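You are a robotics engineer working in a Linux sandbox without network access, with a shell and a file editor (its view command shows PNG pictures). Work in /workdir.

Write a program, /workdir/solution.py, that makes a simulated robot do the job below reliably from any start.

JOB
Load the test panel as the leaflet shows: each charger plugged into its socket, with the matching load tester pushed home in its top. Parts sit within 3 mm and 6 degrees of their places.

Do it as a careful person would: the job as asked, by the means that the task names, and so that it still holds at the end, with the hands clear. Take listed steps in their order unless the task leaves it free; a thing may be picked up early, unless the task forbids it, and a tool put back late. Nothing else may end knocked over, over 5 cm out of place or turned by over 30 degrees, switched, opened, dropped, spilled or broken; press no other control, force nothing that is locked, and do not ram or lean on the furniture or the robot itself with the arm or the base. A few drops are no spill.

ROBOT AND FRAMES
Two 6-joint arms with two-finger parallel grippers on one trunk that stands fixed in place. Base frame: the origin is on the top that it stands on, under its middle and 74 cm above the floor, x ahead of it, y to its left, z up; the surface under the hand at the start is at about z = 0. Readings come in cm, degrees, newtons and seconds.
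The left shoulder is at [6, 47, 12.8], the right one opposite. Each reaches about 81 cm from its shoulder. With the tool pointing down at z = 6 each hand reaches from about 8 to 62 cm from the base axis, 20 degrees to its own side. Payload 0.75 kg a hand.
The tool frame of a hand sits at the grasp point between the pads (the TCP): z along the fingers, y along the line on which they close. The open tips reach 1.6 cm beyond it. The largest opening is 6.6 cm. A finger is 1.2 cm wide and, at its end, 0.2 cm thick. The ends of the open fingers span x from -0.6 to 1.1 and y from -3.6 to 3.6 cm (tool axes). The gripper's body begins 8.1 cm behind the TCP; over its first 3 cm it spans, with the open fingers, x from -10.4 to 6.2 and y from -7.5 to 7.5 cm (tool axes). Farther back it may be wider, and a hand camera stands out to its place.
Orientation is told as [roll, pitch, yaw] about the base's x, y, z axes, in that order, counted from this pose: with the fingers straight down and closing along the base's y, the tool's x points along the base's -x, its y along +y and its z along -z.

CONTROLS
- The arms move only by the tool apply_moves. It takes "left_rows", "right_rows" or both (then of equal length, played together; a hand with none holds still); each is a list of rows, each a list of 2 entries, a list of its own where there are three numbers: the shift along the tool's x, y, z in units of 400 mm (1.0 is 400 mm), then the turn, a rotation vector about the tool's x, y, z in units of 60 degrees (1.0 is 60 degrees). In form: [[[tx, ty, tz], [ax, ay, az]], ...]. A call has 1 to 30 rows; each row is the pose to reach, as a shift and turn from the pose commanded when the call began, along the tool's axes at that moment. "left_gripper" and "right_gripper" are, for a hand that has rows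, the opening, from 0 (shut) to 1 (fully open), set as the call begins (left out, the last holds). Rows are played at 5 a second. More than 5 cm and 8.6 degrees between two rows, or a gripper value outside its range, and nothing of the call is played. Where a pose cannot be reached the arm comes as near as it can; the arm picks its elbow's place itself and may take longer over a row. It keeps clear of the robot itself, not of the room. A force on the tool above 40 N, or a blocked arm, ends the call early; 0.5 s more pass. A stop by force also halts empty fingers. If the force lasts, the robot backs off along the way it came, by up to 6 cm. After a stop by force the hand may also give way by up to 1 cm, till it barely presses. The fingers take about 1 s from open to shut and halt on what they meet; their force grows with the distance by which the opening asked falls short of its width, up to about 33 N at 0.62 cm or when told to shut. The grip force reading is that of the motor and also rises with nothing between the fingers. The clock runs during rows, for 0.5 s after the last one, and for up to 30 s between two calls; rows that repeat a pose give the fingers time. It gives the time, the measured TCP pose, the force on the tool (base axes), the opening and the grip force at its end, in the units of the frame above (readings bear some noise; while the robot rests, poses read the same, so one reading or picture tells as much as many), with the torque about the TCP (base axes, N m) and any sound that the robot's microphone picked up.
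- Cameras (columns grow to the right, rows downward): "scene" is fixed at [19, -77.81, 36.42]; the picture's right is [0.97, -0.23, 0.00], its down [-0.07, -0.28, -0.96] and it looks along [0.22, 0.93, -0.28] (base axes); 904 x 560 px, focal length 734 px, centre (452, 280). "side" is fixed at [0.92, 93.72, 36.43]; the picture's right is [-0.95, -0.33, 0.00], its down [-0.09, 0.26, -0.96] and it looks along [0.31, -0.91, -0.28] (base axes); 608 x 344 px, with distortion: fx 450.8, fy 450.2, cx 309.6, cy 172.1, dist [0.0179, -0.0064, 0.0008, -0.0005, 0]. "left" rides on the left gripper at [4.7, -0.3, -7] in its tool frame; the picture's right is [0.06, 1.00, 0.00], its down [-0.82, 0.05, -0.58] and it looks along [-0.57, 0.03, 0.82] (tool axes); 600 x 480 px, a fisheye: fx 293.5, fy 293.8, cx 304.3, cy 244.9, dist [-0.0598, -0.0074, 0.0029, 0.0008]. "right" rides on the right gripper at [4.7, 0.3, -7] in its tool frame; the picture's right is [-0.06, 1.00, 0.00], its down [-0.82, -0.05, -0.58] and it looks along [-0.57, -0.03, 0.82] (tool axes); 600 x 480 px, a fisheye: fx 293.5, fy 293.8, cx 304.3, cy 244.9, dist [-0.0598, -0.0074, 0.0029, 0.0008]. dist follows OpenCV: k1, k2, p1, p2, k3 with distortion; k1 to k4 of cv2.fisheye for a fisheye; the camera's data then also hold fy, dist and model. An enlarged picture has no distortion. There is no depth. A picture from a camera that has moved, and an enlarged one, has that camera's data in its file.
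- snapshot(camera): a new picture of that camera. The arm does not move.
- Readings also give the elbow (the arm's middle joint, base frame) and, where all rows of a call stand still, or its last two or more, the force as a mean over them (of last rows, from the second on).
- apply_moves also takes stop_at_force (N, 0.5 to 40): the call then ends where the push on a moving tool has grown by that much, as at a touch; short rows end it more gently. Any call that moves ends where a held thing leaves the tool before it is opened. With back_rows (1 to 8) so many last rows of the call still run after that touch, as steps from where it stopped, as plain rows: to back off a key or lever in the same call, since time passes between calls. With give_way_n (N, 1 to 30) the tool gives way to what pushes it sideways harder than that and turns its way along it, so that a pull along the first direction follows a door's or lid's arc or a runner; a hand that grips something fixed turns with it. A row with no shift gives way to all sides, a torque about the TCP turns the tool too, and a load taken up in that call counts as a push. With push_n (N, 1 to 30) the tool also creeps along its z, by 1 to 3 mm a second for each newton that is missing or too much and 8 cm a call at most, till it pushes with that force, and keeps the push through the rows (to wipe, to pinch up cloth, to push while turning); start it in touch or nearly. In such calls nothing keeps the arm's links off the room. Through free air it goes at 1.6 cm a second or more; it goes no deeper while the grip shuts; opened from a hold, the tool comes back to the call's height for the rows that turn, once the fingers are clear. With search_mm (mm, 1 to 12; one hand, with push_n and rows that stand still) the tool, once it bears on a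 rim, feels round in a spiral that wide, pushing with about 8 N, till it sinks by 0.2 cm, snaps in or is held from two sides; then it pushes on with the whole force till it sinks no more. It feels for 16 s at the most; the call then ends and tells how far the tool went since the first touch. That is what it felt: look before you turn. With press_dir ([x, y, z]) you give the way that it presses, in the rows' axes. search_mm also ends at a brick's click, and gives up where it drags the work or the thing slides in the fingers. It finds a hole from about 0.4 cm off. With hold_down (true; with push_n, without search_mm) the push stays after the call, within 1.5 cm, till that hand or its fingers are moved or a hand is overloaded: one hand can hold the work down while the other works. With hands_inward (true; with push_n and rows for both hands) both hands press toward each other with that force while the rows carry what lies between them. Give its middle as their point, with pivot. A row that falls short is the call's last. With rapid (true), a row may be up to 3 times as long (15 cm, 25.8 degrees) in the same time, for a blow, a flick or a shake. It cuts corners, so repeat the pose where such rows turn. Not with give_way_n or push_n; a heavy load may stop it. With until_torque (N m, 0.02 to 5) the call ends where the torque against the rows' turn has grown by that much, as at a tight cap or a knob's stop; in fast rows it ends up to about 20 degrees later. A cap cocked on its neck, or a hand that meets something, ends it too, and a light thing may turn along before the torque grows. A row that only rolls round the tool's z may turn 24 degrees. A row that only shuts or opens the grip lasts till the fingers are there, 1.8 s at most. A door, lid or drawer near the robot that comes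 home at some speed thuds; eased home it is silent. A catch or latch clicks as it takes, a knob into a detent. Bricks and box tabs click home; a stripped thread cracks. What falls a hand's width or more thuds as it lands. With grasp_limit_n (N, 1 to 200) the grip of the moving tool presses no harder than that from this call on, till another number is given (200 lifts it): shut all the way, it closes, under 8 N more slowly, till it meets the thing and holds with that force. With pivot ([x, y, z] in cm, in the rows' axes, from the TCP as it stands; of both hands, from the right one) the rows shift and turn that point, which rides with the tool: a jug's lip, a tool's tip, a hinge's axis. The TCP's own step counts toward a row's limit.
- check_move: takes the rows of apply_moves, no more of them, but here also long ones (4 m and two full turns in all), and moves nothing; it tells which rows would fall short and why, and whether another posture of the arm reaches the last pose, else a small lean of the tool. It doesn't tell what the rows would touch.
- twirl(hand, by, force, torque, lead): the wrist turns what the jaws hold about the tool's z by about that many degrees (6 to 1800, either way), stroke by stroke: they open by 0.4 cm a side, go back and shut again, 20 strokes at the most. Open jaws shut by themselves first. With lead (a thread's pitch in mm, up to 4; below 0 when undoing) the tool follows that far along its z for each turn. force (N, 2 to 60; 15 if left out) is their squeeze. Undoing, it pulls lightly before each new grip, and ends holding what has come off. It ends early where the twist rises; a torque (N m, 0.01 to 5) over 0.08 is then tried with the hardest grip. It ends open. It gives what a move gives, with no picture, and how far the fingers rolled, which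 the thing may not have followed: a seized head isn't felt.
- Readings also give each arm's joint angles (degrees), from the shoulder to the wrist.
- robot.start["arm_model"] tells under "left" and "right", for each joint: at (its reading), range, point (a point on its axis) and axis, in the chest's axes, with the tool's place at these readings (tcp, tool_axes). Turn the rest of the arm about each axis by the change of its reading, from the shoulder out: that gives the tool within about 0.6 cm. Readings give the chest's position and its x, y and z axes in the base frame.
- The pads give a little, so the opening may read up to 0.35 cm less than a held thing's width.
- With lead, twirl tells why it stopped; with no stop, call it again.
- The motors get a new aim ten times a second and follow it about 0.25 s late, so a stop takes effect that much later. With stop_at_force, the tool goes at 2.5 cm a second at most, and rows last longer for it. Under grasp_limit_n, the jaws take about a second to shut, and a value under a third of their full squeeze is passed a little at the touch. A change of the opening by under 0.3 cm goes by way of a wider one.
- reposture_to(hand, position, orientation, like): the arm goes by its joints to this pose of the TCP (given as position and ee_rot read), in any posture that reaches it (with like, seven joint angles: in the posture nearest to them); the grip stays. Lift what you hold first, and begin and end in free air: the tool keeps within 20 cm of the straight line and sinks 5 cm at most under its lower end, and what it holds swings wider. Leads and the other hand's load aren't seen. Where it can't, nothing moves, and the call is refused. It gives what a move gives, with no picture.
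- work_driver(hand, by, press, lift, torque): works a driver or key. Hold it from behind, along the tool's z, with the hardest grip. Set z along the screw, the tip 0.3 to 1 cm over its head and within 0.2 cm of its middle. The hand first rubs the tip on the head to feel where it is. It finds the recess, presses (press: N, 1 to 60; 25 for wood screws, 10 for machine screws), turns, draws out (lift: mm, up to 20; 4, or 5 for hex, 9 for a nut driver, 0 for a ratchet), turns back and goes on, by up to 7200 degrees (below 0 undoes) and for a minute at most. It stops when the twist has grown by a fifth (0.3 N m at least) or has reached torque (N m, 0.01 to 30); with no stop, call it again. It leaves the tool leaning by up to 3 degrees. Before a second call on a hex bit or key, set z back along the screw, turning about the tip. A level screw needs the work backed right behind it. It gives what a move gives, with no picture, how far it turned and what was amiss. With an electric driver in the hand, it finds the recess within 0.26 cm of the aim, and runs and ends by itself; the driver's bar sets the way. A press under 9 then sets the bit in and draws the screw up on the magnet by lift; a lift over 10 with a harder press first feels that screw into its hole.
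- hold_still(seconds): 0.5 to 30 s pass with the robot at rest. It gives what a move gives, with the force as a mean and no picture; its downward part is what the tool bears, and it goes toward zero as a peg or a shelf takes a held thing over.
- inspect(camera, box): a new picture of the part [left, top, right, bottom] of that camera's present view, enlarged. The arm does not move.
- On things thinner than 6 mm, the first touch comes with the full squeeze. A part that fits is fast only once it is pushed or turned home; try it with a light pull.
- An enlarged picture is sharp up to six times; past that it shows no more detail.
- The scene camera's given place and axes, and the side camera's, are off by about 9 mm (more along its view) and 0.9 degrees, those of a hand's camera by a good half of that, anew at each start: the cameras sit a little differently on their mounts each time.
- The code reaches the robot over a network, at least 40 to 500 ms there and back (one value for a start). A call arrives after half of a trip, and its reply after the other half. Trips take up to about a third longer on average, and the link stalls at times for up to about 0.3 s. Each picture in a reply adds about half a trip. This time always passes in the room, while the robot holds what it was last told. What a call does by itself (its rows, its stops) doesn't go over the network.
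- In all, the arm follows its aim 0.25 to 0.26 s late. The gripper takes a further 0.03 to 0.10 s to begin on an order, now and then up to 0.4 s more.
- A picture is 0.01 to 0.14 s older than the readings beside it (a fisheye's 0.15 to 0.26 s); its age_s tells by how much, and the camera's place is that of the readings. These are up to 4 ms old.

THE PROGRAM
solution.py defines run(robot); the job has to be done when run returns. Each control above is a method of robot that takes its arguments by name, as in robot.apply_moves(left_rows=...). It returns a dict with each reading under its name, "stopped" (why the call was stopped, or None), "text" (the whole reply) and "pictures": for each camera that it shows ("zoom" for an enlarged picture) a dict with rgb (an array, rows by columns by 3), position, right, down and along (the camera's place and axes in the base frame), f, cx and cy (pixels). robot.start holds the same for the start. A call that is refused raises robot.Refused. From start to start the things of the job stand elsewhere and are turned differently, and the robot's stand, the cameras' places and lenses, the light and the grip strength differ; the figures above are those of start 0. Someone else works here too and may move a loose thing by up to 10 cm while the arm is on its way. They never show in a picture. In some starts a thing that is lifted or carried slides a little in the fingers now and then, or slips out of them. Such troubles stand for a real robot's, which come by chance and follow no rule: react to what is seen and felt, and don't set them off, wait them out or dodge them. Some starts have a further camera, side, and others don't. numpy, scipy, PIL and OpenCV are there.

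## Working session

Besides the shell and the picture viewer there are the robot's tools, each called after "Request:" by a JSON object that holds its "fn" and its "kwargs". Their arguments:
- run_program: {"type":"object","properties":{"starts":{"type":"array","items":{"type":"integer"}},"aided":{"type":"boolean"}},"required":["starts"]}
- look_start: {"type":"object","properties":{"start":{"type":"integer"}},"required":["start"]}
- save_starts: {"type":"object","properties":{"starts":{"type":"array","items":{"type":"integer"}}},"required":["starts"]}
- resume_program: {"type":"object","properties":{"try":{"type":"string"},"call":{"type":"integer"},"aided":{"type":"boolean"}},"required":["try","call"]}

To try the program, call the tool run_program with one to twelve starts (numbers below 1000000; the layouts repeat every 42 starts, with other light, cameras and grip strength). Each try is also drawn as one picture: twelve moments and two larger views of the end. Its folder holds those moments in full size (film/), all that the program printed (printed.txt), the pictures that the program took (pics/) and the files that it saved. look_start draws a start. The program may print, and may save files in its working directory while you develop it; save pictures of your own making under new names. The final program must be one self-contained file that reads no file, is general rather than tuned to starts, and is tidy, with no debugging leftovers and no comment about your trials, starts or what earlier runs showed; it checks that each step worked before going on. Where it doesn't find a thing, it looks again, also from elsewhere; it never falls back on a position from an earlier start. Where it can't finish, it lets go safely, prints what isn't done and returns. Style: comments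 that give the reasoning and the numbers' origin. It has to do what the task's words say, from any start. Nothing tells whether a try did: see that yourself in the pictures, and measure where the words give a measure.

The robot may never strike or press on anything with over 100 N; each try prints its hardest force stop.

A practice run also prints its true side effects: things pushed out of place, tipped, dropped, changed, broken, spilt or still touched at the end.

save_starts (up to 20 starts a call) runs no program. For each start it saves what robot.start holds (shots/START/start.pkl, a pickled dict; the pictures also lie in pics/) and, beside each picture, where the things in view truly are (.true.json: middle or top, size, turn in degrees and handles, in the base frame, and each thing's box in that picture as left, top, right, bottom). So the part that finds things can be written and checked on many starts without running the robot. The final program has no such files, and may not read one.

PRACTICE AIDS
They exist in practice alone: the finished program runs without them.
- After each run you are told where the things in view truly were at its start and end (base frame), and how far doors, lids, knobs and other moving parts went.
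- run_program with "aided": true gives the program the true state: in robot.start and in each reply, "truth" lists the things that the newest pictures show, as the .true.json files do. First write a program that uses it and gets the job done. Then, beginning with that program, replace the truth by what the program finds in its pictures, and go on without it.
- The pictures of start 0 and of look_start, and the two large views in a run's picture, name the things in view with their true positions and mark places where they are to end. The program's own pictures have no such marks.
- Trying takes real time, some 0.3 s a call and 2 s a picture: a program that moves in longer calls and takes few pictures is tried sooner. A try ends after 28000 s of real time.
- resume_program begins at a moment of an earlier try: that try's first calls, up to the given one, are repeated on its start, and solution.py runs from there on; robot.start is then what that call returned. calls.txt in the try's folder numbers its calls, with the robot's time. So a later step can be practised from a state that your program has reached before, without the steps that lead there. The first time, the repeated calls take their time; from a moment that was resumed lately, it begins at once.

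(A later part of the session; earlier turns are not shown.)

Request:
{"fn": "run_program", "kwargs": {"starts": [0,1,2,9,11,18,21,30,35,38,40,41], "aided": true}}

```text
start 0: the program ran to its end; ended at 189 s after 91 calls; force stops 0; side effects: none; picture: runs/016_start0/film.png
truly, at the start (base frame, cm): white fast charger middle [22.2, 26.7, 1.4], turned -155.0 degrees; yellow load tester middle [40.6, -30.8, 3.8], turned -90.0 degrees; black fast charger middle [50.6, 12.4, 1.4], turned 94.0 degrees; red load tester middle [40.6, -20.2, 3.8], turned -90.0 degrees; green fast charger middle [50.8, 32.0, 1.4], turned -20.0 degrees; blue load tester middle [40.6, -25.5, 3.8], turned -90.0 degrees; green fast charger middle [40.3, 48.0, 1.4], turned 68.0 degrees; blue load tester middle [33.4, -25.5, 3.8], turned -90.0 degrees; white fast charger middle [22.1, 40.2, 1.4], turned -31.0 degrees; yellow load tester middle [33.4, -30.8, 3.8], turned -90.0 degrees; black fast charger middle [43.7, 16.0, 3.3], turned 179.0 degrees; red load tester middle [33.4, -20.2, 3.8], turned -90.0 degrees; leaflet middle [66.6, 1.6, 13.3], turned -89.0 degrees
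truly, at the end (base frame, cm): white fast charger middle [22.2, 26.7, 1.4], turned -155.0 degrees; yellow load tester middle [40.6, -30.8, 3.8], turned -90.0 degrees; black fast charger middle [50.6, 12.4, 1.4], turned 94.0 degrees; red load tester middle [40.6, -20.2, 3.8], turned -90.0 degrees; green fast charger middle [50.8, 32.0, 1.4], turned -20.0 degrees; blue load tester middle [40.6, -25.5, 3.8], turned -90.0 degrees; green fast charger middle [40.3, 48.0, 1.4], turned 68.0 degrees; blue load tester middle [33.4, -25.5, 3.8], turned -90.0 degrees; white fast charger middle [22.1, 40.2, 1.4], turned -31.0 degrees; yellow load tester middle [33.4, -30.8, 3.8], turned -90.0 degrees; black fast charger middle [43.7, 16.0, 3.3], turned 179.0 degrees; red load tester middle [33.4, -20.2, 3.8], turned -90.0 degrees

start 1: the program ran to its end; ended at 178 s after 91 calls; force stops 0; side effects: none; picture: runs/016_start1/film.png
truly, at the start (base frame, cm): white fast charger middle [21.3, 12.4, 1.4], turned 95.0 degrees; yellow load tester middle [40.6, -35.8, 3.8], turned -90.0 degrees; black fast charger middle [47.9, 23.8, 1.4], turned 153.0 degrees; red load tester middle [40.6, -25.2, 3.8], turned -90.0 degrees; green fast charger middle [14.0, 20.4, 1.4], turned 74.0 degrees; blue load tester middle [40.6, -30.5, 3.8], turned -90.0 degrees; green fast charger middle [48.5, -7.0, 1.4], turned -91.0 degrees; blue load tester middle [33.4, -30.5, 3.8], turned -90.0 degrees; white fast charger middle [37.2, 11.7, 3.0], turned 0.0 degrees; yellow load tester middle [33.4, -35.8, 3.8], turned -90.0 degrees; black fast charger middle [54.2, 33.7, 1.4], turned 61.0 degrees; red load tester middle [33.4, -25.2, 3.8], turned -90.0 degrees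; leaflet middle [65.2, -0.1, 13.3], turned -93.0 degrees
truly, at the end (base frame, cm): white fast charger middle [21.3, 12.4, 1.4], turned 95.0 degrees; yellow load tester middle [40.6, -35.8, 3.8], turned -90.0 degrees; black fast charger middle [47.9, 23.8, 1.4], turned 153.0 degrees; red load tester middle [40.6, -25.2, 3.8], turned -90.0 degrees; green fast charger middle [14.0, 20.4, 1.4], turned 74.0 degrees; blue load tester middle [40.6, -30.5, 3.8], turned -90.0 degrees; green fast charger middle [48.5, -7.0, 1.4], turned -91.0 degrees; blue load tester middle [33.4, -30.5, 3.8], turned -90.0 degrees; white fast charger middle [37.2, 11.7, 3.0], turned 0.0 degrees; yellow load tester middle [33.4, -35.8, 3.8], turned -90.0 degrees; black fast charger middle [54.2, 33.7, 1.4], turned 61.0 degrees; red load tester middle [33.4, -25.2, 3.8], turned -90.0 degrees

start 2: the program ran to its end; ended at 196 s after 91 calls; force stops 0; side effects: none; picture: runs/016_start2/film.png
truly, at the start (base frame, cm): white fast charger middle [17.7, 21.3, 1.4], turned -171.0 degrees; yellow load tester middle [35.6, -40.8, 3.8], turned -90.0 degrees; black fast charger middle [15.9, 35.3, 1.4], turned -57.0 degrees; red load tester middle [35.6, -30.2, 3.8], turned -90.0 degrees; green fast charger middle [44.5, -11.3, 1.4], turned -86.0 degrees; blue load tester middle [35.6, -35.5, 3.8], turned -90.0 degrees; green fast charger middle [10.9, 5.9, 1.4], turned -128.0 degrees; blue load tester middle [28.4, -35.5, 3.8], turned -90.0 degrees; white fast charger middle [30.0, 6.3, 4.2], turned -32.0 degrees; yellow load tester middle [28.4, -40.8, 3.8], turned -90.0 degrees; black fast charger middle [43.8, 24.8, 1.4], turned 77.0 degrees; red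 load tester middle [28.4, -30.2, 3.8], turned -90.0 degrees; leaflet middle [58.2, -2.4, 13.3], turned -88.0 degrees
truly, at the end (base frame, cm): white fast charger middle [17.7, 21.3, 1.4], turned -171.0 degrees; yellow load tester middle [35.6, -40.8, 3.8], turned -90.0 degrees; black fast charger middle [15.9, 35.3, 1.4], turned -57.0 degrees; red load tester middle [35.6, -30.2, 3.8], turned -90.0 degrees; green fast charger middle [44.5, -11.3, 1.4], turned -86.0 degrees; blue load tester middle [35.6, -35.5, 3.8], turned -90.0 degrees; green fast charger middle [10.9, 5.9, 1.4], turned -128.0 degrees; blue load tester middle [28.4, -35.5, 3.8], turned -90.0 degrees; white fast charger middle [30.0, 6.3, 4.2], turned -32.0 degrees; yellow load tester middle [28.4, -40.8, 3.8], turned -90.0 degrees; black fast charger middle [43.8, 24.8, 1.4], turned 77.0 degrees; red load tester middle [28.4, -30.2, 3.8], turned -90.0 degrees

start 9: the program ran to its end; ended at 179 s after 91 calls; force stops 0; side effects: none; picture: runs/016_start9/film.png
truly, at the start (base frame, cm): white fast charger middle [9.8, 12.8, 1.4], turned -96.0 degrees; yellow load tester middle [25.6, -35.8, 3.8], turned -90.0 degrees; black fast charger middle [35.2, 17.0, 1.4], turned -10.0 degrees; red load tester middle [25.6, -25.2, 3.8], turned -90.0 degrees; green fast charger middle [33.6, 25.9, 1.4], turned -89.0 degrees; blue load tester middle [25.6, -30.5, 3.8], turned -90.0 degrees; green fast charger middle [34.1, -0.9, 1.4], turned -68.0 degrees; blue load tester middle [18.4, -30.5, 3.8], turned -90.0 degrees; white fast charger middle [30.5, 39.7, 1.4], turned 175.0 degrees; yellow load tester middle [18.4, -35.8, 3.8], turned -90.0 degrees; black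 fast charger middle [12.9, 33.5, 2.2], turned -80.0 degrees; red load tester middle [18.4, -25.2, 3.8], turned -90.0 degrees
truly, at the end (base frame, cm): white fast charger middle [9.8, 12.8, 1.4], turned -96.0 degrees; yellow load tester middle [25.6, -35.8, 3.8], turned -90.0 degrees; black fast charger middle [35.2, 17.0, 1.4], turned -10.0 degrees; red load tester middle [25.6, -25.2, 3.8], turned -90.0 degrees; green fast charger middle [33.6, 25.9, 1.4], turned -89.0 degrees; blue load tester middle [25.6, -30.5, 3.8], turned -90.0 degrees; green fast charger middle [34.1, -0.9, 1.4], turned -68.0 degrees; blue load tester middle [18.4, -30.5, 3.8], turned -90.0 degrees; white fast charger middle [30.5, 39.7, 1.4], turned 175.0 degrees; yellow load tester middle [18.4, -35.8, 3.8], turned -90.0 degrees; black fast charger middle [12.9, 33.5, 2.2], turned -80.0 degrees; red load tester middle [18.4, -25.2, 3.8], turned -90.0 degrees; leaflet middle [50.5, -6.8, 13.3], turned -92.0 degrees

start 11: the program ran to its end; ended at 213 s after 91 calls; force stops 0; side effects: none; picture: runs/016_start11/film.png
truly, at the start (base frame, cm): white fast charger middle [17.4, 28.0, 1.4], turned 133.0 degrees; yellow load tester middle [40.6, -35.8, 3.8], turned -90.0 degrees; black fast charger middle [49.0, 10.9, 1.4], turned -94.0 degrees; red load tester middle [40.6, -25.2, 3.8], turned -90.0 degrees; green fast charger middle [47.4, 1.1, 1.4], turned 18.0 degrees; blue load tester middle [40.6, -30.5, 3.8], turned -90.0 degrees; green fast charger middle [48.7, -8.5, 1.4], turned -143.0 degrees; blue load tester middle [33.4, -30.5, 3.8], turned -90.0 degrees; white fast charger middle [39.4, 11.0, 2.2], turned -117.0 degrees; yellow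 load tester middle [33.4, -35.8, 3.8], turned -90.0 degrees; black fast charger middle [29.8, 38.7, 1.4], turned 142.0 degrees; red load tester middle [33.4, -25.2, 3.8], turned -90.0 degrees; leaflet middle [64.4, -8.7, 13.3], turned -89.0 degrees
truly, at the end (base frame, cm): white fast charger middle [17.4, 28.0, 1.4], turned 133.0 degrees; yellow load tester middle [40.6, -35.8, 3.8], turned -90.0 degrees; black fast charger middle [49.0, 10.9, 1.4], turned -94.0 degrees; red load tester middle [40.6, -25.2, 3.8], turned -90.0 degrees; green fast charger middle [47.4, 1.1, 1.4], turned 18.0 degrees; blue load tester middle [40.6, -30.5, 3.8], turned -90.0 degrees; green fast charger middle [48.7, -8.5, 1.4], turned -143.0 degrees; blue load tester middle [33.4, -30.5, 3.8], turned -90.0 degrees; white fast charger middle [39.4, 11.0, 2.2], turned -117.0 degrees; yellow load tester middle [33.4, -35.8, 3.8], turned -90.0 degrees; black fast charger middle [29.8, 38.7, 1.4], turned 142.0 degrees; red load tester middle [33.4, -25.2, 3.8], turned -90.0 degrees; leaflet middle [64.4, -8.7, 13.3], turned -89.0 degrees

start 18: the program ran to its end; ended at 224 s after 91 calls; force stops 0; side effects: none; picture: runs/016_start18/film.png
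truly, at the start (base frame, cm): white fast charger middle [49.2, 14.7, 1.4], turned 177.0 degrees; yellow load tester middle [40.6, -35.8, 3.8], turned -90.0 degrees; black fast charger middle [14.6, 15.0, 1.4], turned -5.0 degrees; red load tester middle [40.6, -25.2, 3.8], turned -90.0 degrees; green fast charger middle [25.4, 27.8, 1.4], turned 41.0 degrees; blue load tester middle [40.6, -30.5, 3.8], turned -90.0 degrees; green fast charger middle [30.3, 11.3, 2.7], turned 179.0 degrees; blue load tester middle [33.4, -30.5, 3.8], turned -90.0 degrees; white fast charger middle [49.2, 25.2, 1.4], turned 84.0 degrees; yellow load tester middle [33.4, -35.8, 3.8], turned -90.0 degrees; black fast charger middle [23.4, 33.1, 1.4], turned -162.0 degrees; red load tester middle [33.4, -25.2, 3.8], turned -90.0 degrees; leaflet middle [66.9, -2.1, 13.3], turned -89.0 degrees
truly, at the end (base frame, cm): white fast charger middle [49.2, 14.7, 1.4], turned 177.0 degrees; yellow load tester middle [40.6, -35.8, 3.8], turned -90.0 degrees; black fast charger middle [14.6, 15.0, 1.4], turned -5.0 degrees; red load tester middle [40.6, -25.2, 3.8], turned -90.0 degrees; green fast charger middle [25.4, 27.8, 1.4], turned 41.0 degrees; blue load tester middle [40.6, -30.5, 3.8], turned -90.0 degrees; green fast charger middle [30.3, 11.3, 2.7], turned 179.0 degrees; blue load tester middle [33.4, -30.5, 3.8], turned -90.0 degrees; white fast charger middle [49.2, 25.2, 1.4], turned 84.0 degrees; yellow load tester middle [33.4, -35.8, 3.8], turned -90.0 degrees; black fast charger middle [23.4, 33.1, 1.4], turned -162.0 degrees; red load tester middle [33.4, -25.2, 3.8], turned -90.0 degrees

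start 21: the program ran to its end; ended at 197 s after 91 calls; force stops 0; side effects: none; picture: runs/016_start21/film.png
truly, at the start (base frame, cm): white fast charger middle [49.9, 35.0, 1.4], turned 139.0 degrees; yellow load tester middle [35.6, -30.8, 3.8], turned -90.0 degrees; black fast charger middle [12.6, 33.9, 1.4], turned 64.0 degrees; red load tester middle [35.6, -20.2, 3.8], turned -90.0 degrees; green fast charger middle [32.8, 45.2, 1.4], turned -144.0 degrees; blue load tester middle [35.6, -25.5, 3.8], turned -90.0 degrees; green fast charger middle [32.3, 16.4, 4.2], turned 148.0 degrees; blue load tester middle [28.4, -25.5, 3.8], turned -90.0 degrees; white fast charger middle [49.6, 19.8, 1.4], turned -129.0 degrees; yellow load tester middle [28.4, -30.8, 3.8], turned -90.0 degrees; black fast charger middle [45.6, 27.1, 1.4], turned -142.0 degrees; red load tester middle [28.4, -20.2, 3.8], turned -90.0 degrees; leaflet middle [57.8, -8.8, 13.3], turned -82.0 degrees
truly, at the end (base frame, cm): white fast charger middle [49.9, 35.0, 1.4], turned 139.0 degrees; yellow load tester middle [35.6, -30.8, 3.8], turned -90.0 degrees; black fast charger middle [12.6, 33.9, 1.4], turned 64.0 degrees; red load tester middle [35.6, -20.2, 3.8], turned -90.0 degrees; green fast charger middle [32.8, 45.2, 1.4], turned -144.0 degrees; blue load tester middle [35.6, -25.5, 3.8], turned -90.0 degrees; green fast charger middle [32.3, 16.4, 4.2], turned 148.0 degrees; blue load tester middle [28.4, -25.5, 3.8], turned -90.0 degrees; white fast charger middle [49.6, 19.8, 1.4], turned -129.0 degrees; yellow load tester middle [28.4, -30.8, 3.8], turned -90.0 degrees; black fast charger middle [45.6, 27.1, 1.4], turned -142.0 degrees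; red load tester middle [28.4, -20.2, 3.8], turned -90.0 degrees; leaflet middle [57.8, -8.8, 13.3], turned -82.0 degrees

start 30: the program ran to its end; ended at 193 s after 91 calls; force stops 0; side effects: none; picture: runs/016_start30/film.png
truly, at the start (base frame, cm): white fast charger middle [33.5, 11.3, 2.7], turned -180.0 degrees; yellow load tester middle [30.6, -35.8, 3.8], turned -90.0 degrees; black fast charger middle [42.7, 30.1, 1.4], turned 11.0 degrees; red load tester middle [30.6, -25.2, 3.8], turned -90.0 degrees; green fast charger middle [29.4, 41.3, 1.4], turned 126.0 degrees; blue load tester middle [30.6, -30.5, 3.8], turned -90.0 degrees; green fast charger middle [37.4, -5.5, 1.4], turned -78.0 degrees; blue load tester middle [23.4, -30.5, 3.8], turned -90.0 degrees; white fast charger middle [11.9, 24.3, 1.4], turned 155.0 degrees; yellow load tester middle [23.4, -35.8, 3.8], turned -90.0 degrees; black fast charger middle [35.9, 2.3, 1.4], turned 2.0 degrees; red load tester middle [23.4, -25.2, 3.8], turned -90.0 degrees; leaflet middle [53.8, -2.5, 13.3], turned -89.0 degrees
truly, at the end (base frame, cm): white fast charger middle [33.5, 11.3, 2.7], turned -180.0 degrees; yellow load tester middle [30.6, -35.8, 3.8], turned -90.0 degrees; black fast charger middle [42.7, 30.1, 1.4], turned 11.0 degrees; red load tester middle [30.6, -25.2, 3.8], turned -90.0 degrees; green fast charger middle [29.4, 41.3, 1.4], turned 126.0 degrees; blue load tester middle [30.6, -30.5, 3.8], turned -90.0 degrees; green fast charger middle [37.4, -5.5, 1.4], turned -78.0 degrees; blue load tester middle [23.4, -30.5, 3.8], turned -90.0 degrees; white fast charger middle [11.9, 24.3, 1.4], turned 155.0 degrees; yellow load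 tester middle [23.4, -35.8, 3.8], turned -90.0 degrees; black fast charger middle [35.9, 2.3, 1.4], turned 2.0 degrees; red load tester middle [23.4, -25.2, 3.8], turned -90.0 degrees

start 35: the program ran to its end; ended at 206 s after 91 calls; force stops 0; side effects: none; picture: runs/016_start35/film.png
truly, at the start (base frame, cm): white fast charger middle [38.4, 28.9, 1.4], turned 139.0 degrees; yellow load tester middle [25.6, -35.8, 3.8], turned -90.0 degrees; black fast charger middle [33.5, -3.9, 1.4], turned -108.0 degrees; red load tester middle [25.6, -25.2, 3.8], turned -90.0 degrees; green fast charger middle [34.1, 10.6, 1.4], turned 119.0 degrees; blue load tester middle [25.6, -30.5, 3.8], turned -90.0 degrees; green fast charger middle [2.4, 11.7, 1.4], turned -60.0 degrees; blue load tester middle [18.4, -30.5, 3.8], turned -90.0 degrees; white fast charger middle [11.1, 17.6, 1.4], turned 8.0 degrees; yellow load tester middle [18.4, -35.8, 3.8], turned -90.0 degrees; black fast charger middle [31.0, 39.3, 1.4], turned 0.0 degrees; red load tester middle [18.4, -25.2, 3.8], turned -90.0 degrees; leaflet middle [50.0, -4.7, 13.3], turned -90.0 degrees
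truly, at the end (base frame, cm): white fast charger middle [38.4, 28.9, 1.4], turned 139.0 degrees; yellow load tester middle [25.6, -35.8, 3.8], turned -90.0 degrees; black fast charger middle [33.5, -3.9, 1.4], turned -108.0 degrees; red load tester middle [25.6, -25.2, 3.8], turned -90.0 degrees; green fast charger middle [34.1, 10.6, 1.4], turned 119.0 degrees; blue load tester middle [25.6, -30.5, 3.8], turned -90.0 degrees; green fast charger middle [2.4, 11.7, 1.4], turned -60.0 degrees; blue load tester middle [18.4, -30.5, 3.8], turned -90.0 degrees; white fast charger middle [11.1, 17.6, 1.4], turned 8.0 degrees; yellow load tester middle [18.4, -35.8, 3.8], turned -90.0 degrees; black fast charger middle [31.0, 39.3, 1.4], turned 0.0 degrees; red load tester middle [18.4, -25.2, 3.8], turned -90.0 degrees; leaflet middle [50.0, -4.7, 13.3], turned -90.0 degrees

start 38: the program ran to its end; ended at 184 s after 91 calls; force stops 0; side effects: none; picture: runs/016_start38/film.png
truly, at the start (base frame, cm): white fast charger middle [42.3, 5.2, 1.4], turned 140.0 degrees; yellow load tester middle [35.6, -30.8, 3.8], turned -90.0 degrees; black fast charger middle [47.4, 36.5, 1.4], turned 65.0 degrees; red load tester middle [35.6, -20.2, 3.8], turned -90.0 degrees; green fast charger middle [43.0, -10.0, 1.6], turned -2.0 degrees; blue load tester middle [35.6, -25.5, 3.8], turned -90.0 degrees; green fast charger middle [37.1, 15.8, 3.4], turned -27.0 degrees; blue load tester middle [28.4, -25.5, 3.8], turned -90.0 degrees; white fast charger middle [17.4, 31.6, 1.4], turned 22.0 degrees; yellow load tester middle [28.4, -30.8, 3.8], turned -90.0 degrees; black fast charger middle [43.1, 18.2, 1.4], turned 90.0 degrees; red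 load tester middle [28.4, -20.2, 3.8], turned -90.0 degrees; leaflet middle [60.6, 4.6, 13.3], turned -86.0 degrees
truly, at the end (base frame, cm): white fast charger middle [42.3, 5.2, 1.4], turned 140.0 degrees; yellow load tester middle [35.6, -30.8, 3.8], turned -90.0 degrees; black fast charger middle [47.4, 36.5, 1.4], turned 65.0 degrees; red load tester middle [35.6, -20.2, 3.8], turned -90.0 degrees; green fast charger middle [43.0, -10.0, 1.6], turned -2.0 degrees; blue load tester middle [35.6, -25.5, 3.8], turned -90.0 degrees; green fast charger middle [37.1, 15.8, 3.4], turned -27.0 degrees; blue load tester middle [28.4, -25.5, 3.8], turned -90.0 degrees; white fast charger middle [17.4, 31.6, 1.4], turned 22.0 degrees; yellow load tester middle [28.4, -30.8, 3.8], turned -90.0 degrees; black fast charger middle [43.1, 18.2, 1.4], turned 90.0 degrees; red load tester middle [28.4, -20.2, 3.8], turned -90.0 degrees

start 40: the program ran to its end; ended at 196 s after 91 calls; force stops 0; side effects: none; picture: runs/016_start40/film.png
truly, at the start (base frame, cm): white fast charger middle [20.5, 47.2, 1.4], turned 176.0 degrees; yellow load tester middle [40.6, -20.8, 3.8], turned -90.0 degrees; black fast charger middle [48.0, 23.8, 1.4], turned -40.0 degrees; red load tester middle [40.6, -10.2, 3.8], turned -90.0 degrees; green fast charger middle [28.6, 53.7, 1.4], turned 113.0 degrees; blue load tester middle [40.6, -15.5, 3.8], turned -90.0 degrees; green fast charger middle [23.7, 38.6, 1.4], turned 119.0 degrees; blue load tester middle [33.4, -15.5, 3.8], turned -90.0 degrees; white fast charger middle [21.8, 28.4, 1.4], turned -72.0 degrees; yellow load tester middle [33.4, -20.8, 3.8], turned -90.0 degrees; black fast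 charger middle [51.0, 41.1, 1.4], turned 50.0 degrees; red load tester middle [33.4, -10.2, 3.8], turned -90.0 degrees; leaflet middle [67.2, 10.5, 13.3], turned -91.0 degrees
truly, at the end (base frame, cm): white fast charger middle [20.5, 47.2, 1.4], turned 176.0 degrees; yellow load tester middle [40.6, -20.8, 3.8], turned -90.0 degrees; black fast charger middle [48.0, 23.8, 1.4], turned -40.0 degrees; red load tester middle [40.6, -10.2, 3.8], turned -90.0 degrees; green fast charger middle [28.6, 53.7, 1.4], turned 113.0 degrees; blue load tester middle [40.6, -15.5, 3.8], turned -90.0 degrees; green fast charger middle [23.7, 38.6, 1.4], turned 119.0 degrees; blue load tester middle [33.4, -15.5, 3.8], turned -90.0 degrees; white fast charger middle [21.8, 28.4, 1.4], turned -72.0 degrees; yellow load tester middle [33.4, -20.8, 3.8], turned -90.0 degrees; black fast charger middle [51.0, 41.1, 1.4], turned 50.0 degrees; red load tester middle [33.4, -10.2, 3.8], turned -90.0 degrees

start 41: the program ran to its end; ended at 194 s after 91 calls; force stops 0; side effects: none; picture: runs/016_start41/film.png
truly, at the start (base frame, cm): white fast charger middle [20.0, 11.7, 3.0], turned 0.0 degrees; yellow load tester middle [30.6, -35.8, 3.8], turned -90.0 degrees; black fast charger middle [39.9, 5.2, 1.4], turned -134.0 degrees; red load tester middle [30.6, -25.2, 3.8], turned -90.0 degrees; green fast charger middle [36.9, 16.7, 1.4], turned -156.0 degrees; blue load tester middle [30.6, -30.5, 3.8], turned -90.0 degrees; green fast charger middle [8.4, 23.1, 1.4], turned -142.0 degrees; blue load tester middle [23.4, -30.5, 3.8], turned -90.0 degrees; white fast charger middle [39.8, 22.8, 1.4], turned 80.0 degrees; yellow load tester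 middle [23.4, -35.8, 3.8], turned -90.0 degrees; black fast charger middle [37.2, 32.0, 1.4], turned -180.0 degrees; red load tester middle [23.4, -25.2, 3.8], turned -90.0 degrees; leaflet middle [56.8, 6.9, 13.3], turned -90.0 degrees
truly, at the end (base frame, cm): white fast charger middle [20.0, 11.7, 3.0], turned 0.0 degrees; yellow load tester middle [30.6, -35.8, 3.8], turned -90.0 degrees; black fast charger middle [39.9, 5.2, 1.4], turned -134.0 degrees; red load tester middle [30.6, -25.2, 3.8], turned -90.0 degrees; green fast charger middle [36.9, 16.7, 1.4], turned -156.0 degrees; blue load tester middle [30.6, -30.5, 3.8], turned -90.0 degrees; green fast charger middle [8.4, 23.1, 1.4], turned -142.0 degrees; blue load tester middle [23.4, -30.5, 3.8], turned -90.0 degrees; white fast charger middle [39.8, 22.8, 1.4], turned 80.0 degrees; yellow load tester middle [23.4, -35.8, 3.8], turned -90.0 degrees; black fast charger middle [37.2, 32.0, 1.4], turned -180.0 degrees; red load tester middle [23.4, -25.2, 3.8], turned -90.0 degrees
```

```bash
cd /workdir; ls; ls src dev runs | head -150; wc -l src/*.py dev/*.py
```

```text
dev
pics
runs
shots
solution.py
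src
start0
survey.py
survey2.py
dev:
__pycache__
base.py
cam.py
exp.py
harness.py
kin.pkl
kin.py
load.py
mont.py
t1.py
t10.py
t11.py
t12.py
t13.py
t14.py
t2.py
t3.py
t4.py
t5.py
t6.py
t7.py
t8.py
t9.py

runs:
002_start1
005_start1
006_start0
007_start0
008_start0
008_start14
008_start8
009_start7
010_start7
010_start8
011_start49
012_start49
013_start49
014_start49
015_start6
015_start9
016_start0
016_start1
016_start11
016_start18
016_start2
016_start21
016_start30
016_start35
016_start38
016_start40
016_start41
016_start9

src:
10_geometry.py
20_pictures.py
30_models.py
40_arms.py
50_motion.py
60_finding.py
70_looking.py
  154 src/10_geometry.py
  231 src/20_pictures.py
  146 src/30_models.py
  127 src/40_arms.py
  318 src/50_motion.py
   43 src/60_finding.py
   94 src/70_looking.py
   15 dev/base.py
   38 dev/cam.py
   32 dev/exp.py
   32 dev/harness.py
   44 dev/kin.py
   26 dev/load.py
   13 dev/mont.py
   11 dev/t1.py
   18 dev/t10.py
    6 dev/t11.py
   10 dev/t12.py
    6 dev/t13.py
    4 dev/t14.py
   47 dev/t2.py
   16 dev/t3.py
   71 dev/t4.py
   15 dev/t5.py
   26 dev/t6.py
   33 dev/t7.py
   36 dev/t8.py
   18 dev/t9.py
 1630 total
```

```bash
cd /workdir; cat src/10_geometry.py src/20_pictures.py
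```

```text
import copy
import itertools

import cv2
import numpy as np
from scipy import ndimage
from scipy.sparse.csgraph import dijkstra
from scipy.spatial import ConvexHull
from scipy.spatial.transform import Rotation

# ---------------------------------------------------------------- geometry
# Lengths are in cm and angles in degrees. A pose is a 4 x 4 matrix; most helpers also take stacks.

X, Y, Z = np.eye(3)
HANDS = ("left", "right")


def pose(rotation=np.eye(3), place=(0, 0, 0)):
    result = np.zeros(np.broadcast_shapes(np.shape(rotation)[:-2], np.shape(place)[:-1]) + (4, 4))
    result[..., :3, :3], result[..., :3, 3], result[..., 3, 3] = rotation, place, 1
    return result


def shift(x, y, z):
    return pose(place=(x, y, z))


def turn(vector):
    """Rotation matrix of a rotation vector."""
    vector = np.asarray(vector, float)
    return Rotation.from_rotvec(vector.reshape(-1, 3), degrees=True).as_matrix().reshape(vector.shape + (3,))


def spin(axis, angle):
    return pose(turn(np.multiply.outer(angle, axis)))


def inverse(frame):
    back = np.swapaxes(frame[..., :3, :3], -1, -2)
    return pose(back, -(back @ frame[..., :3, 3:])[..., 0])


def apply(frame, points):
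    """Points of a frame in the outer axes; a stack of frames gives a stack of point sets."""
    place = frame[:3, 3] if frame.ndim == 2 else frame[..., None, :3, 3]
    return np.asarray(points, float) @ np.swapaxes(frame[..., :3, :3], -1, -2) + place


def moved(frame, by):
    """The pose shifted along the outer axes."""
    return pose(place=by) @ frame


def from_twist(twist):
    return pose(turn(twist[..., 3:]), twist[..., :3])


def to_twist(frame):
    return np.concatenate([frame[..., :3, 3], Rotation.from_matrix(frame[..., :3, :3]).as_rotvec(degrees=True)], -1)


def apart(a, b):
    """Distance and angle between two poses."""
    cosine = (np.sum(a[..., :3, :3] * b[..., :3, :3], (-1, -2)) - 1) / 2
    return norm(a[..., :3, 3] - b[..., :3, 3]), np.degrees(np.arccos(np.clip(cosine, -1, 1)))


def between(a, b, share):
    return a @ from_twist(np.multiply.outer(share, to_twist(inverse(a) @ b)))


def norm(vectors):
    return np.sqrt(np.sum(np.square(vectors), axis=-1))


def unit(vectors):
    return vectors / (norm(vectors)[..., None] + 1e-12)


def angle_between(a, b):
    return np.degrees(np.arccos(np.clip(np.sum(unit(a) * unit(b), -1), -1, 1)))


def heading(vector):
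    return np.degrees(np.arctan2(vector[1], vector[0]))


def axes_from(z, y):
    """Rotation whose z is given and whose y lies as near to the given one as it can."""
    z = unit(np.asarray(z, float))
    x = unit(np.cross(y, z))
    return np.stack([x, np.cross(z, x), z], -1)


def corners(low, high):
    return np.array(list(itertools.product(*zip(low, high))), float)


class Solid:
    """A convex body, kept as its corners and the planes of its faces."""

    def __init__(self, points, planes=None):
        self.points = np.asarray(points, float)
        if planes is None:
            planes = np.unique(ConvexHull(self.points).equations.round(5), axis=0)
        self.planes = planes
        self.low, self.high = self.points.min(0), self.points.max(0)

    def at(self, frame):
        return Solid(apply(frame, self.points), self.planes @ inverse(frame))

    def clearance(self, points):
        """How far each point lies outside; it errs on the low side near edges."""
        faces = (points @ self.planes[:, :3].T + self.planes[:, 3]).max(-1)
        return np.maximum(faces, norm(np.maximum(np.maximum(self.low - points, points - self.high), 0)) - 1e-9,
                          where=faces > 0, out=faces)

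    def hides(self, eye, points, margin=0.0):
        """Whether the body, grown by the margin, lies on the way from the eye to each point."""
        start = self.planes[:, :3] @ eye + self.planes[:, 3] - margin
        slope = (points - eye) @ self.planes[:, :3].T
        crossing = -start / np.where(np.abs(slope) < 1e-9, 1e-9, slope)
        enter = np.where(slope <= -1e-9, crossing, 0).max(-1)
        leave = np.where(slope > -1e-9, crossing, 1).min(-1)
        return np.maximum(enter, 0) < np.minimum(leave, 1)


def box(low, high):
    return Solid(corners(low, high))



def column(middle, radius, height):
    """An upright eight-sided prism round a cylinder that stands on the bench."""
    ring = spin(Z, np.arange(0, 360, 45))[:, :3, 0] * radius * 1.08 + np.r_[middle, 0]
    return Solid(np.concatenate([ring, ring + height * Z]))


def bar(a, b, radius):
    frame = pose(axes_from(b - a, (0.3, 0.9, 0.1)), a)
    return box((-radius, -radius, -radius), (radius, radius, norm(b - a) + radius)).at(frame)


def least_clearance(points, solids, limit):
    """For each of a stack of point sets, its distance from the nearest solid, up to the limit."""
    least = np.full(len(points), float(limit))
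    low, high = points.min(1) - limit, points.max(1) + limit
    for solid in solids:
        sets = np.flatnonzero(np.all((low < solid.high) & (high > solid.low), -1))
        if len(sets):
            some = points[sets]
            rows, columns = np.nonzero(np.all((some > solid.low - limit) & (some < solid.high + limit), -1))
            np.minimum.at(least, sets[rows], solid.clearance(some[rows, columns]))
    return least

# ---------------------------------------------------------------- pictures and model fitting

BRIGHT, DARK, ANY, BODY = range(4)  # what lies on the inner side of a model edge


class Picture:
    """A picture with its lens, its camera's pose and the solids that stand in its way."""

    def __init__(self, data, frame=None, blockers=()):
        self.rgb = data["rgb"].astype(np.float32)
        self.size = np.array(self.rgb.shape[1::-1])
        self.focal = np.array([data["f"], data.get("fy", data["f"])])
        self.centre = np.array([data["cx"], data["cy"]]) - 0.5  # arrays count from a pixel's middle
        self.fisheye = data["dist"] if data.get("model") == "fisheye" else None
        u, _, v = np.linalg.svd(np.column_stack([data["right"], data["down"], data["along"]]))
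        self.frame = pose(u @ v, data["position"]) if frame is None else frame
        self.blockers = list(blockers)

    @property
    def eye(self):
        return self.frame[:3, 3]

    def _spread(self, angle):
        return 1 + angle ** 2 * np.polyval(self.fisheye[::-1], angle ** 2)

    def project(self, points):
        local = (points - self.eye) @ self.frame[:3, :3]
        if self.fisheye is None:
            flat = local[..., :2] / np.maximum(local[..., 2:], 1e-2)
        else:
            radius = norm(local[..., :2])[..., None] + 1e-9
            angle = np.minimum(np.arctan2(radius, local[..., 2:]), 1.5)
            flat = local[..., :2] / radius * angle * self._spread(angle)
        return flat * self.focal + self.centre

    def rays(self, pixels):
        flat = (np.asarray(pixels, float) - self.centre) / self.focal
        if self.fisheye is None:
            local = unit(np.concatenate([flat, np.ones_like(flat[..., :1])], -1))
        else:
            radius = norm(flat)[..., None] + 1e-9
            angle = radius
            for _ in range(6):
                angle = radius / self._spread(angle)
            local = np.concatenate([flat / radius * np.sin(angle), np.cos(angle)], -1)
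        return local @ self.frame[:3, :3].T

    def on_level(self, pixels, height):
        rays = self.rays(pixels)
        return self.eye + rays * (height - self.eye[2]) / np.minimum(rays[..., 2:], -1e-3)

    def sample(self, pixels, image=None):
        image = self.rgb if image is None else image
        flat = pixels.reshape(-1, 2).astype(np.float32)
        grid = np.resize(flat, (len(flat) // 512 + 1, 512, 2))  # remap takes only short rows
        values = cv2.remap(image, grid, None, cv2.INTER_LINEAR, borderMode=cv2.BORDER_REPLICATE)
        return values.reshape((-1,) + image.shape[2:])[:len(flat)].reshape(pixels.shape[:-1] + image.shape[2:])

    def frames(self, pixels, border=2):
        """Whether the pixels lie in the picture; a fisheye's is a circle of about 295 px."""
        inside = np.all((pixels > border) & (pixels < self.size - 1 - border), -1)
        return inside if self.fisheye is None else inside & (norm(pixels - self.centre) < 288 - border)

    def shows(self, points, margin=0.12):
        seen = self.frames(self.project(points))
        for solid in self.blockers:
            seen[seen] = ~solid.hides(self.eye, points[seen], margin)
        return seen

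    def among(self, solids, middle, radius):
        """The picture with those of its own blockers and of the solids that can hide the given ball."""
        view = copy.copy(self)
        view.blockers = [solid for solid in self.blockers + solids if solid.hides(self.eye, middle, radius)]
        return view


class Edges:
    """Points on a model's edges, each with the edge's direction, its outer side and its kind."""

    def __init__(self, eye, spacing=0.15):
        self.eye, self.spacing, self.rows = eye, spacing, [np.zeros((0, 10))]

    def add(self, points, along, outward, kind):
        rows = np.empty((len(points), 10))
        rows[:, :3], rows[:, 3:6], rows[:, 6:9], rows[:, 9] = points, along, outward, kind
        self.rows.append(rows)

    def line(self, a, b, outward, kind):
        a, b = np.asarray(a, float), np.asarray(b, float)
        count = max(2, int(norm(b - a) / self.spacing))
        self.add(a + np.outer((np.arange(count) + 0.5) / count, b - a), unit(b - a), outward, kind)

    def faces(self, middle, normal):
        return unit(self.eye - middle) @ normal > 0.2

    def circle(self, middle, radius, kind):
        """A circle that faces up."""
        if self.faces(middle, Z):
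            angles = np.linspace(0, 2 * np.pi, max(12, int(2 * np.pi * radius / self.spacing)), endpoint=False)
            outward = np.outer(np.cos(angles), X) + np.outer(np.sin(angles), Y)
            self.add(middle + radius * outward, np.cross(Z, outward), outward, kind)

    def rectangle(self, middle, half_u, half_v, kind):
        """A flat mark; it faces along u x v."""
        if self.faces(middle, unit(np.cross(half_u, half_v))):
            for side, run in ((half_u, half_v), (-half_u, half_v), (half_v, half_u), (-half_v, half_u)):
                self.line(middle + side - 0.85 * run, middle + side + 0.85 * run, unit(side), kind)

    def rod(self, middle, axis, half_length, radius, kind, quadrant=None):
        """The lines where the view grazes a round rod, or one quarter of it."""
        view = self.eye - middle
        view = view - axis * (view @ axis)
        cosine = min(radius / norm(view), 1.0)
        for side in (-1, 1):
            normal = unit(view) * cosine + side * np.cross(axis, unit(view)) * np.sqrt(1 - cosine ** 2)
            if quadrant is None or np.all(normal * quadrant >= -1e-9):
                touch = middle + radius * normal
                self.line(touch - half_length * axis, touch + half_length * axis, normal, kind)

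    def block(self, middle, half, radius, kind):
        """The outline of a box with rounded edges."""
        core = np.asarray(half) - radius
        for index, axis in enumerate(np.eye(3)):
            for signs in itertools.product((-1, 1), repeat=2):
                quadrant = np.insert(signs, index, 0)
                self.rod(middle + quadrant * core, axis, core[index], radius, kind, quadrant)

    def table(self):
        return np.concatenate(self.rows)


def tint(rgb):
    """Log colour less its mean, which shade leaves alone, and that mean."""
    logs = np.log(rgb + 12.0)
    level = logs.mean(-1)
    return logs - level[..., None], level


def edge_evidence(picture, pixels, normals, kinds, reach, likeness):
    """For each edge point, how strongly the picture shows such an edge at each offset across it."""
    step = max(0.5, reach / 16)
    offsets = np.arange(-reach - 4 * step, reach + 4.1 * step, step)
    line = pixels[:, None] + offsets[:, None] * normals[:, None]
    aside = normals[:, None, ::-1] * (1, -1) * max(1.0, step)
    colours = (picture.sample(line - aside) + picture.sample(line) + picture.sample(line + aside)) / 3
    wide = 2 if step < 0.75 else 1
    before, after = colours[:, 4 - wide:-4 - wide], colours[:, 4 + wide:-4 + wide]
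    change = (after - before) / ((after + before).mean(-1, keepdims=True) / 2 + 40)
    strength = norm(change) / np.sqrt(3)
    strength = np.where((kinds == BRIGHT)[:, None], np.maximum(-change.mean(-1), 0), strength)
    strength = np.where((kinds == DARK)[:, None], np.maximum(change.mean(-1), 0), strength)
    # Only the crests count, and they are placed between the samples by a parabola.
    left, here, right = strength[:, :-2], strength[:, 1:-1], strength[:, 2:]
    crest = (here >= left) & (here > right) & (here > 0.025)
    where = offsets[5:-5] + step * np.clip(0.5 * (left - right) / (left - 2 * here + right - 1e-9), -1, 1)
    score = np.where(crest, here / (here + 0.15), 0) * (here / (strength.max(1, keepdims=True) + 1e-6)) ** 0.5
    if likeness is not None:
        like = likeness(colours)
        gate = (0.03 + like[:, 1:-9]) * (1.15 - like[:, 9:-1])
        score = np.where((kinds == BODY)[:, None], score * gate, score)
    return where, score


class Fit:
    """A fitted pose, the share of the visible edges that the picture bears out, and the pose's spread."""

    def __init__(self, frame, support=0.0, count=0, covariance=np.eye(6) * 1e4):
        self.frame, self.support, self.count, self.covariance = frame, support, count, covariance


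def fit(pictures, model, guess, pivot, spread, reaches, prior=None):
    """Move a model till its edges lie on the pictures' edges.

    The pose may leave the prior (the guess, if none is given) by about `spread`: three shifts and
    three turns in the axes of the pose `pivot`. `reaches` are how far, in cm at the model, edges are
    sought in each round. All edges within reach pull, the nearer and stronger ones more, so that a
    shadow or a highlight beside the true edge loses as the reach shrinks.
    """
    prior = guess if prior is None else prior
    rest = inverse(pivot) @ prior
    twist = to_twist(inverse(pivot) @ guess @ inverse(rest))
    stiffness = np.diag(1 / np.square(spread))
    nudges = np.diag([0.01] * 3 + [0.05] * 3)
    result = Fit(guess)
    for reach in reaches:
        frame = pivot @ from_twist(twist) @ rest
        slopes, places, scores, widths, floors = [], [], [], [], []
        for picture in pictures:
            rows = model.edges(apply(inverse(frame), picture.eye))
            rows = rows[picture.shows(apply(frame, rows[:, :3]))]
            if len(rows) < 3:
                continue
            points = apply(frame, rows[:, :3])
            pixels = picture.project(points)
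            along = picture.project(points + 0.01 * rows[:, 3:6] @ frame[:3, :3].T) - pixels
            outward = picture.project(points + 0.01 * rows[:, 6:9] @ frame[:3, :3].T) - pixels
            normals = unit(along[:, ::-1] * (1, -1))
            normals *= np.sign(np.sum(normals * outward, 1))[:, None]
            scale = picture.focal[0] / np.median(norm(points - picture.eye))
            width = max(reach * scale, 2.5)
            where, score = edge_evidence(picture, pixels, normals, rows[:, 9], width,
                                         model.likeness(picture, frame))
            score[~picture.frames(pixels, width)] = 0
            padding = ((0, 0), (0, 48 - where.shape[1]))
            places.append(np.pad(where, padding))
            scores.append(np.pad(score, padding))
            slopes.append(np.column_stack([
                np.sum((picture.project(apply(pivot @ from_twist(twist + nudge) @ rest, rows[:, :3])) - pixels)
                       * normals, 1) / nudge.sum() for nudge in nudges]))
            widths.append(np.full(len(rows), width))
            # Neighbouring points share the model's own error of some 0.02 cm, so each counts for less.
            floors.append(np.full(len(rows), np.hypot(1.0, 0.06 * scale)))
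        if not slopes:
            return Fit(frame)
        slopes, places, scores, widths, floors = map(np.concatenate, (slopes, places, scores, widths, floors))
        change = np.zeros(6)
        for share in (0.6, 0.5, 0.4, 0.33, 0.27, 0.22):
            sigma = np.maximum(share * widths, 0.8)
            now = slopes @ change
            pull = scores * np.exp(-0.5 * ((places - now[:, None]) / sigma[:, None]) ** 2)
            total = pull.sum(1)
            target = (pull * places).sum(1) / (total + 1e-9)
            weight = total / (total + 0.12) / (floors ** 2 + sigma ** 2)
            normal = (slopes.T * weight) @ slopes + stiffness
            change = np.linalg.solve(normal, (slopes.T * weight) @ target - stiffness @ twist)
        twist = twist + change
        result = Fit(pivot @ from_twist(twist) @ rest, float(np.mean(total / (total + 0.12))), len(total),
                     np.linalg.inv(normal))
    return result
```

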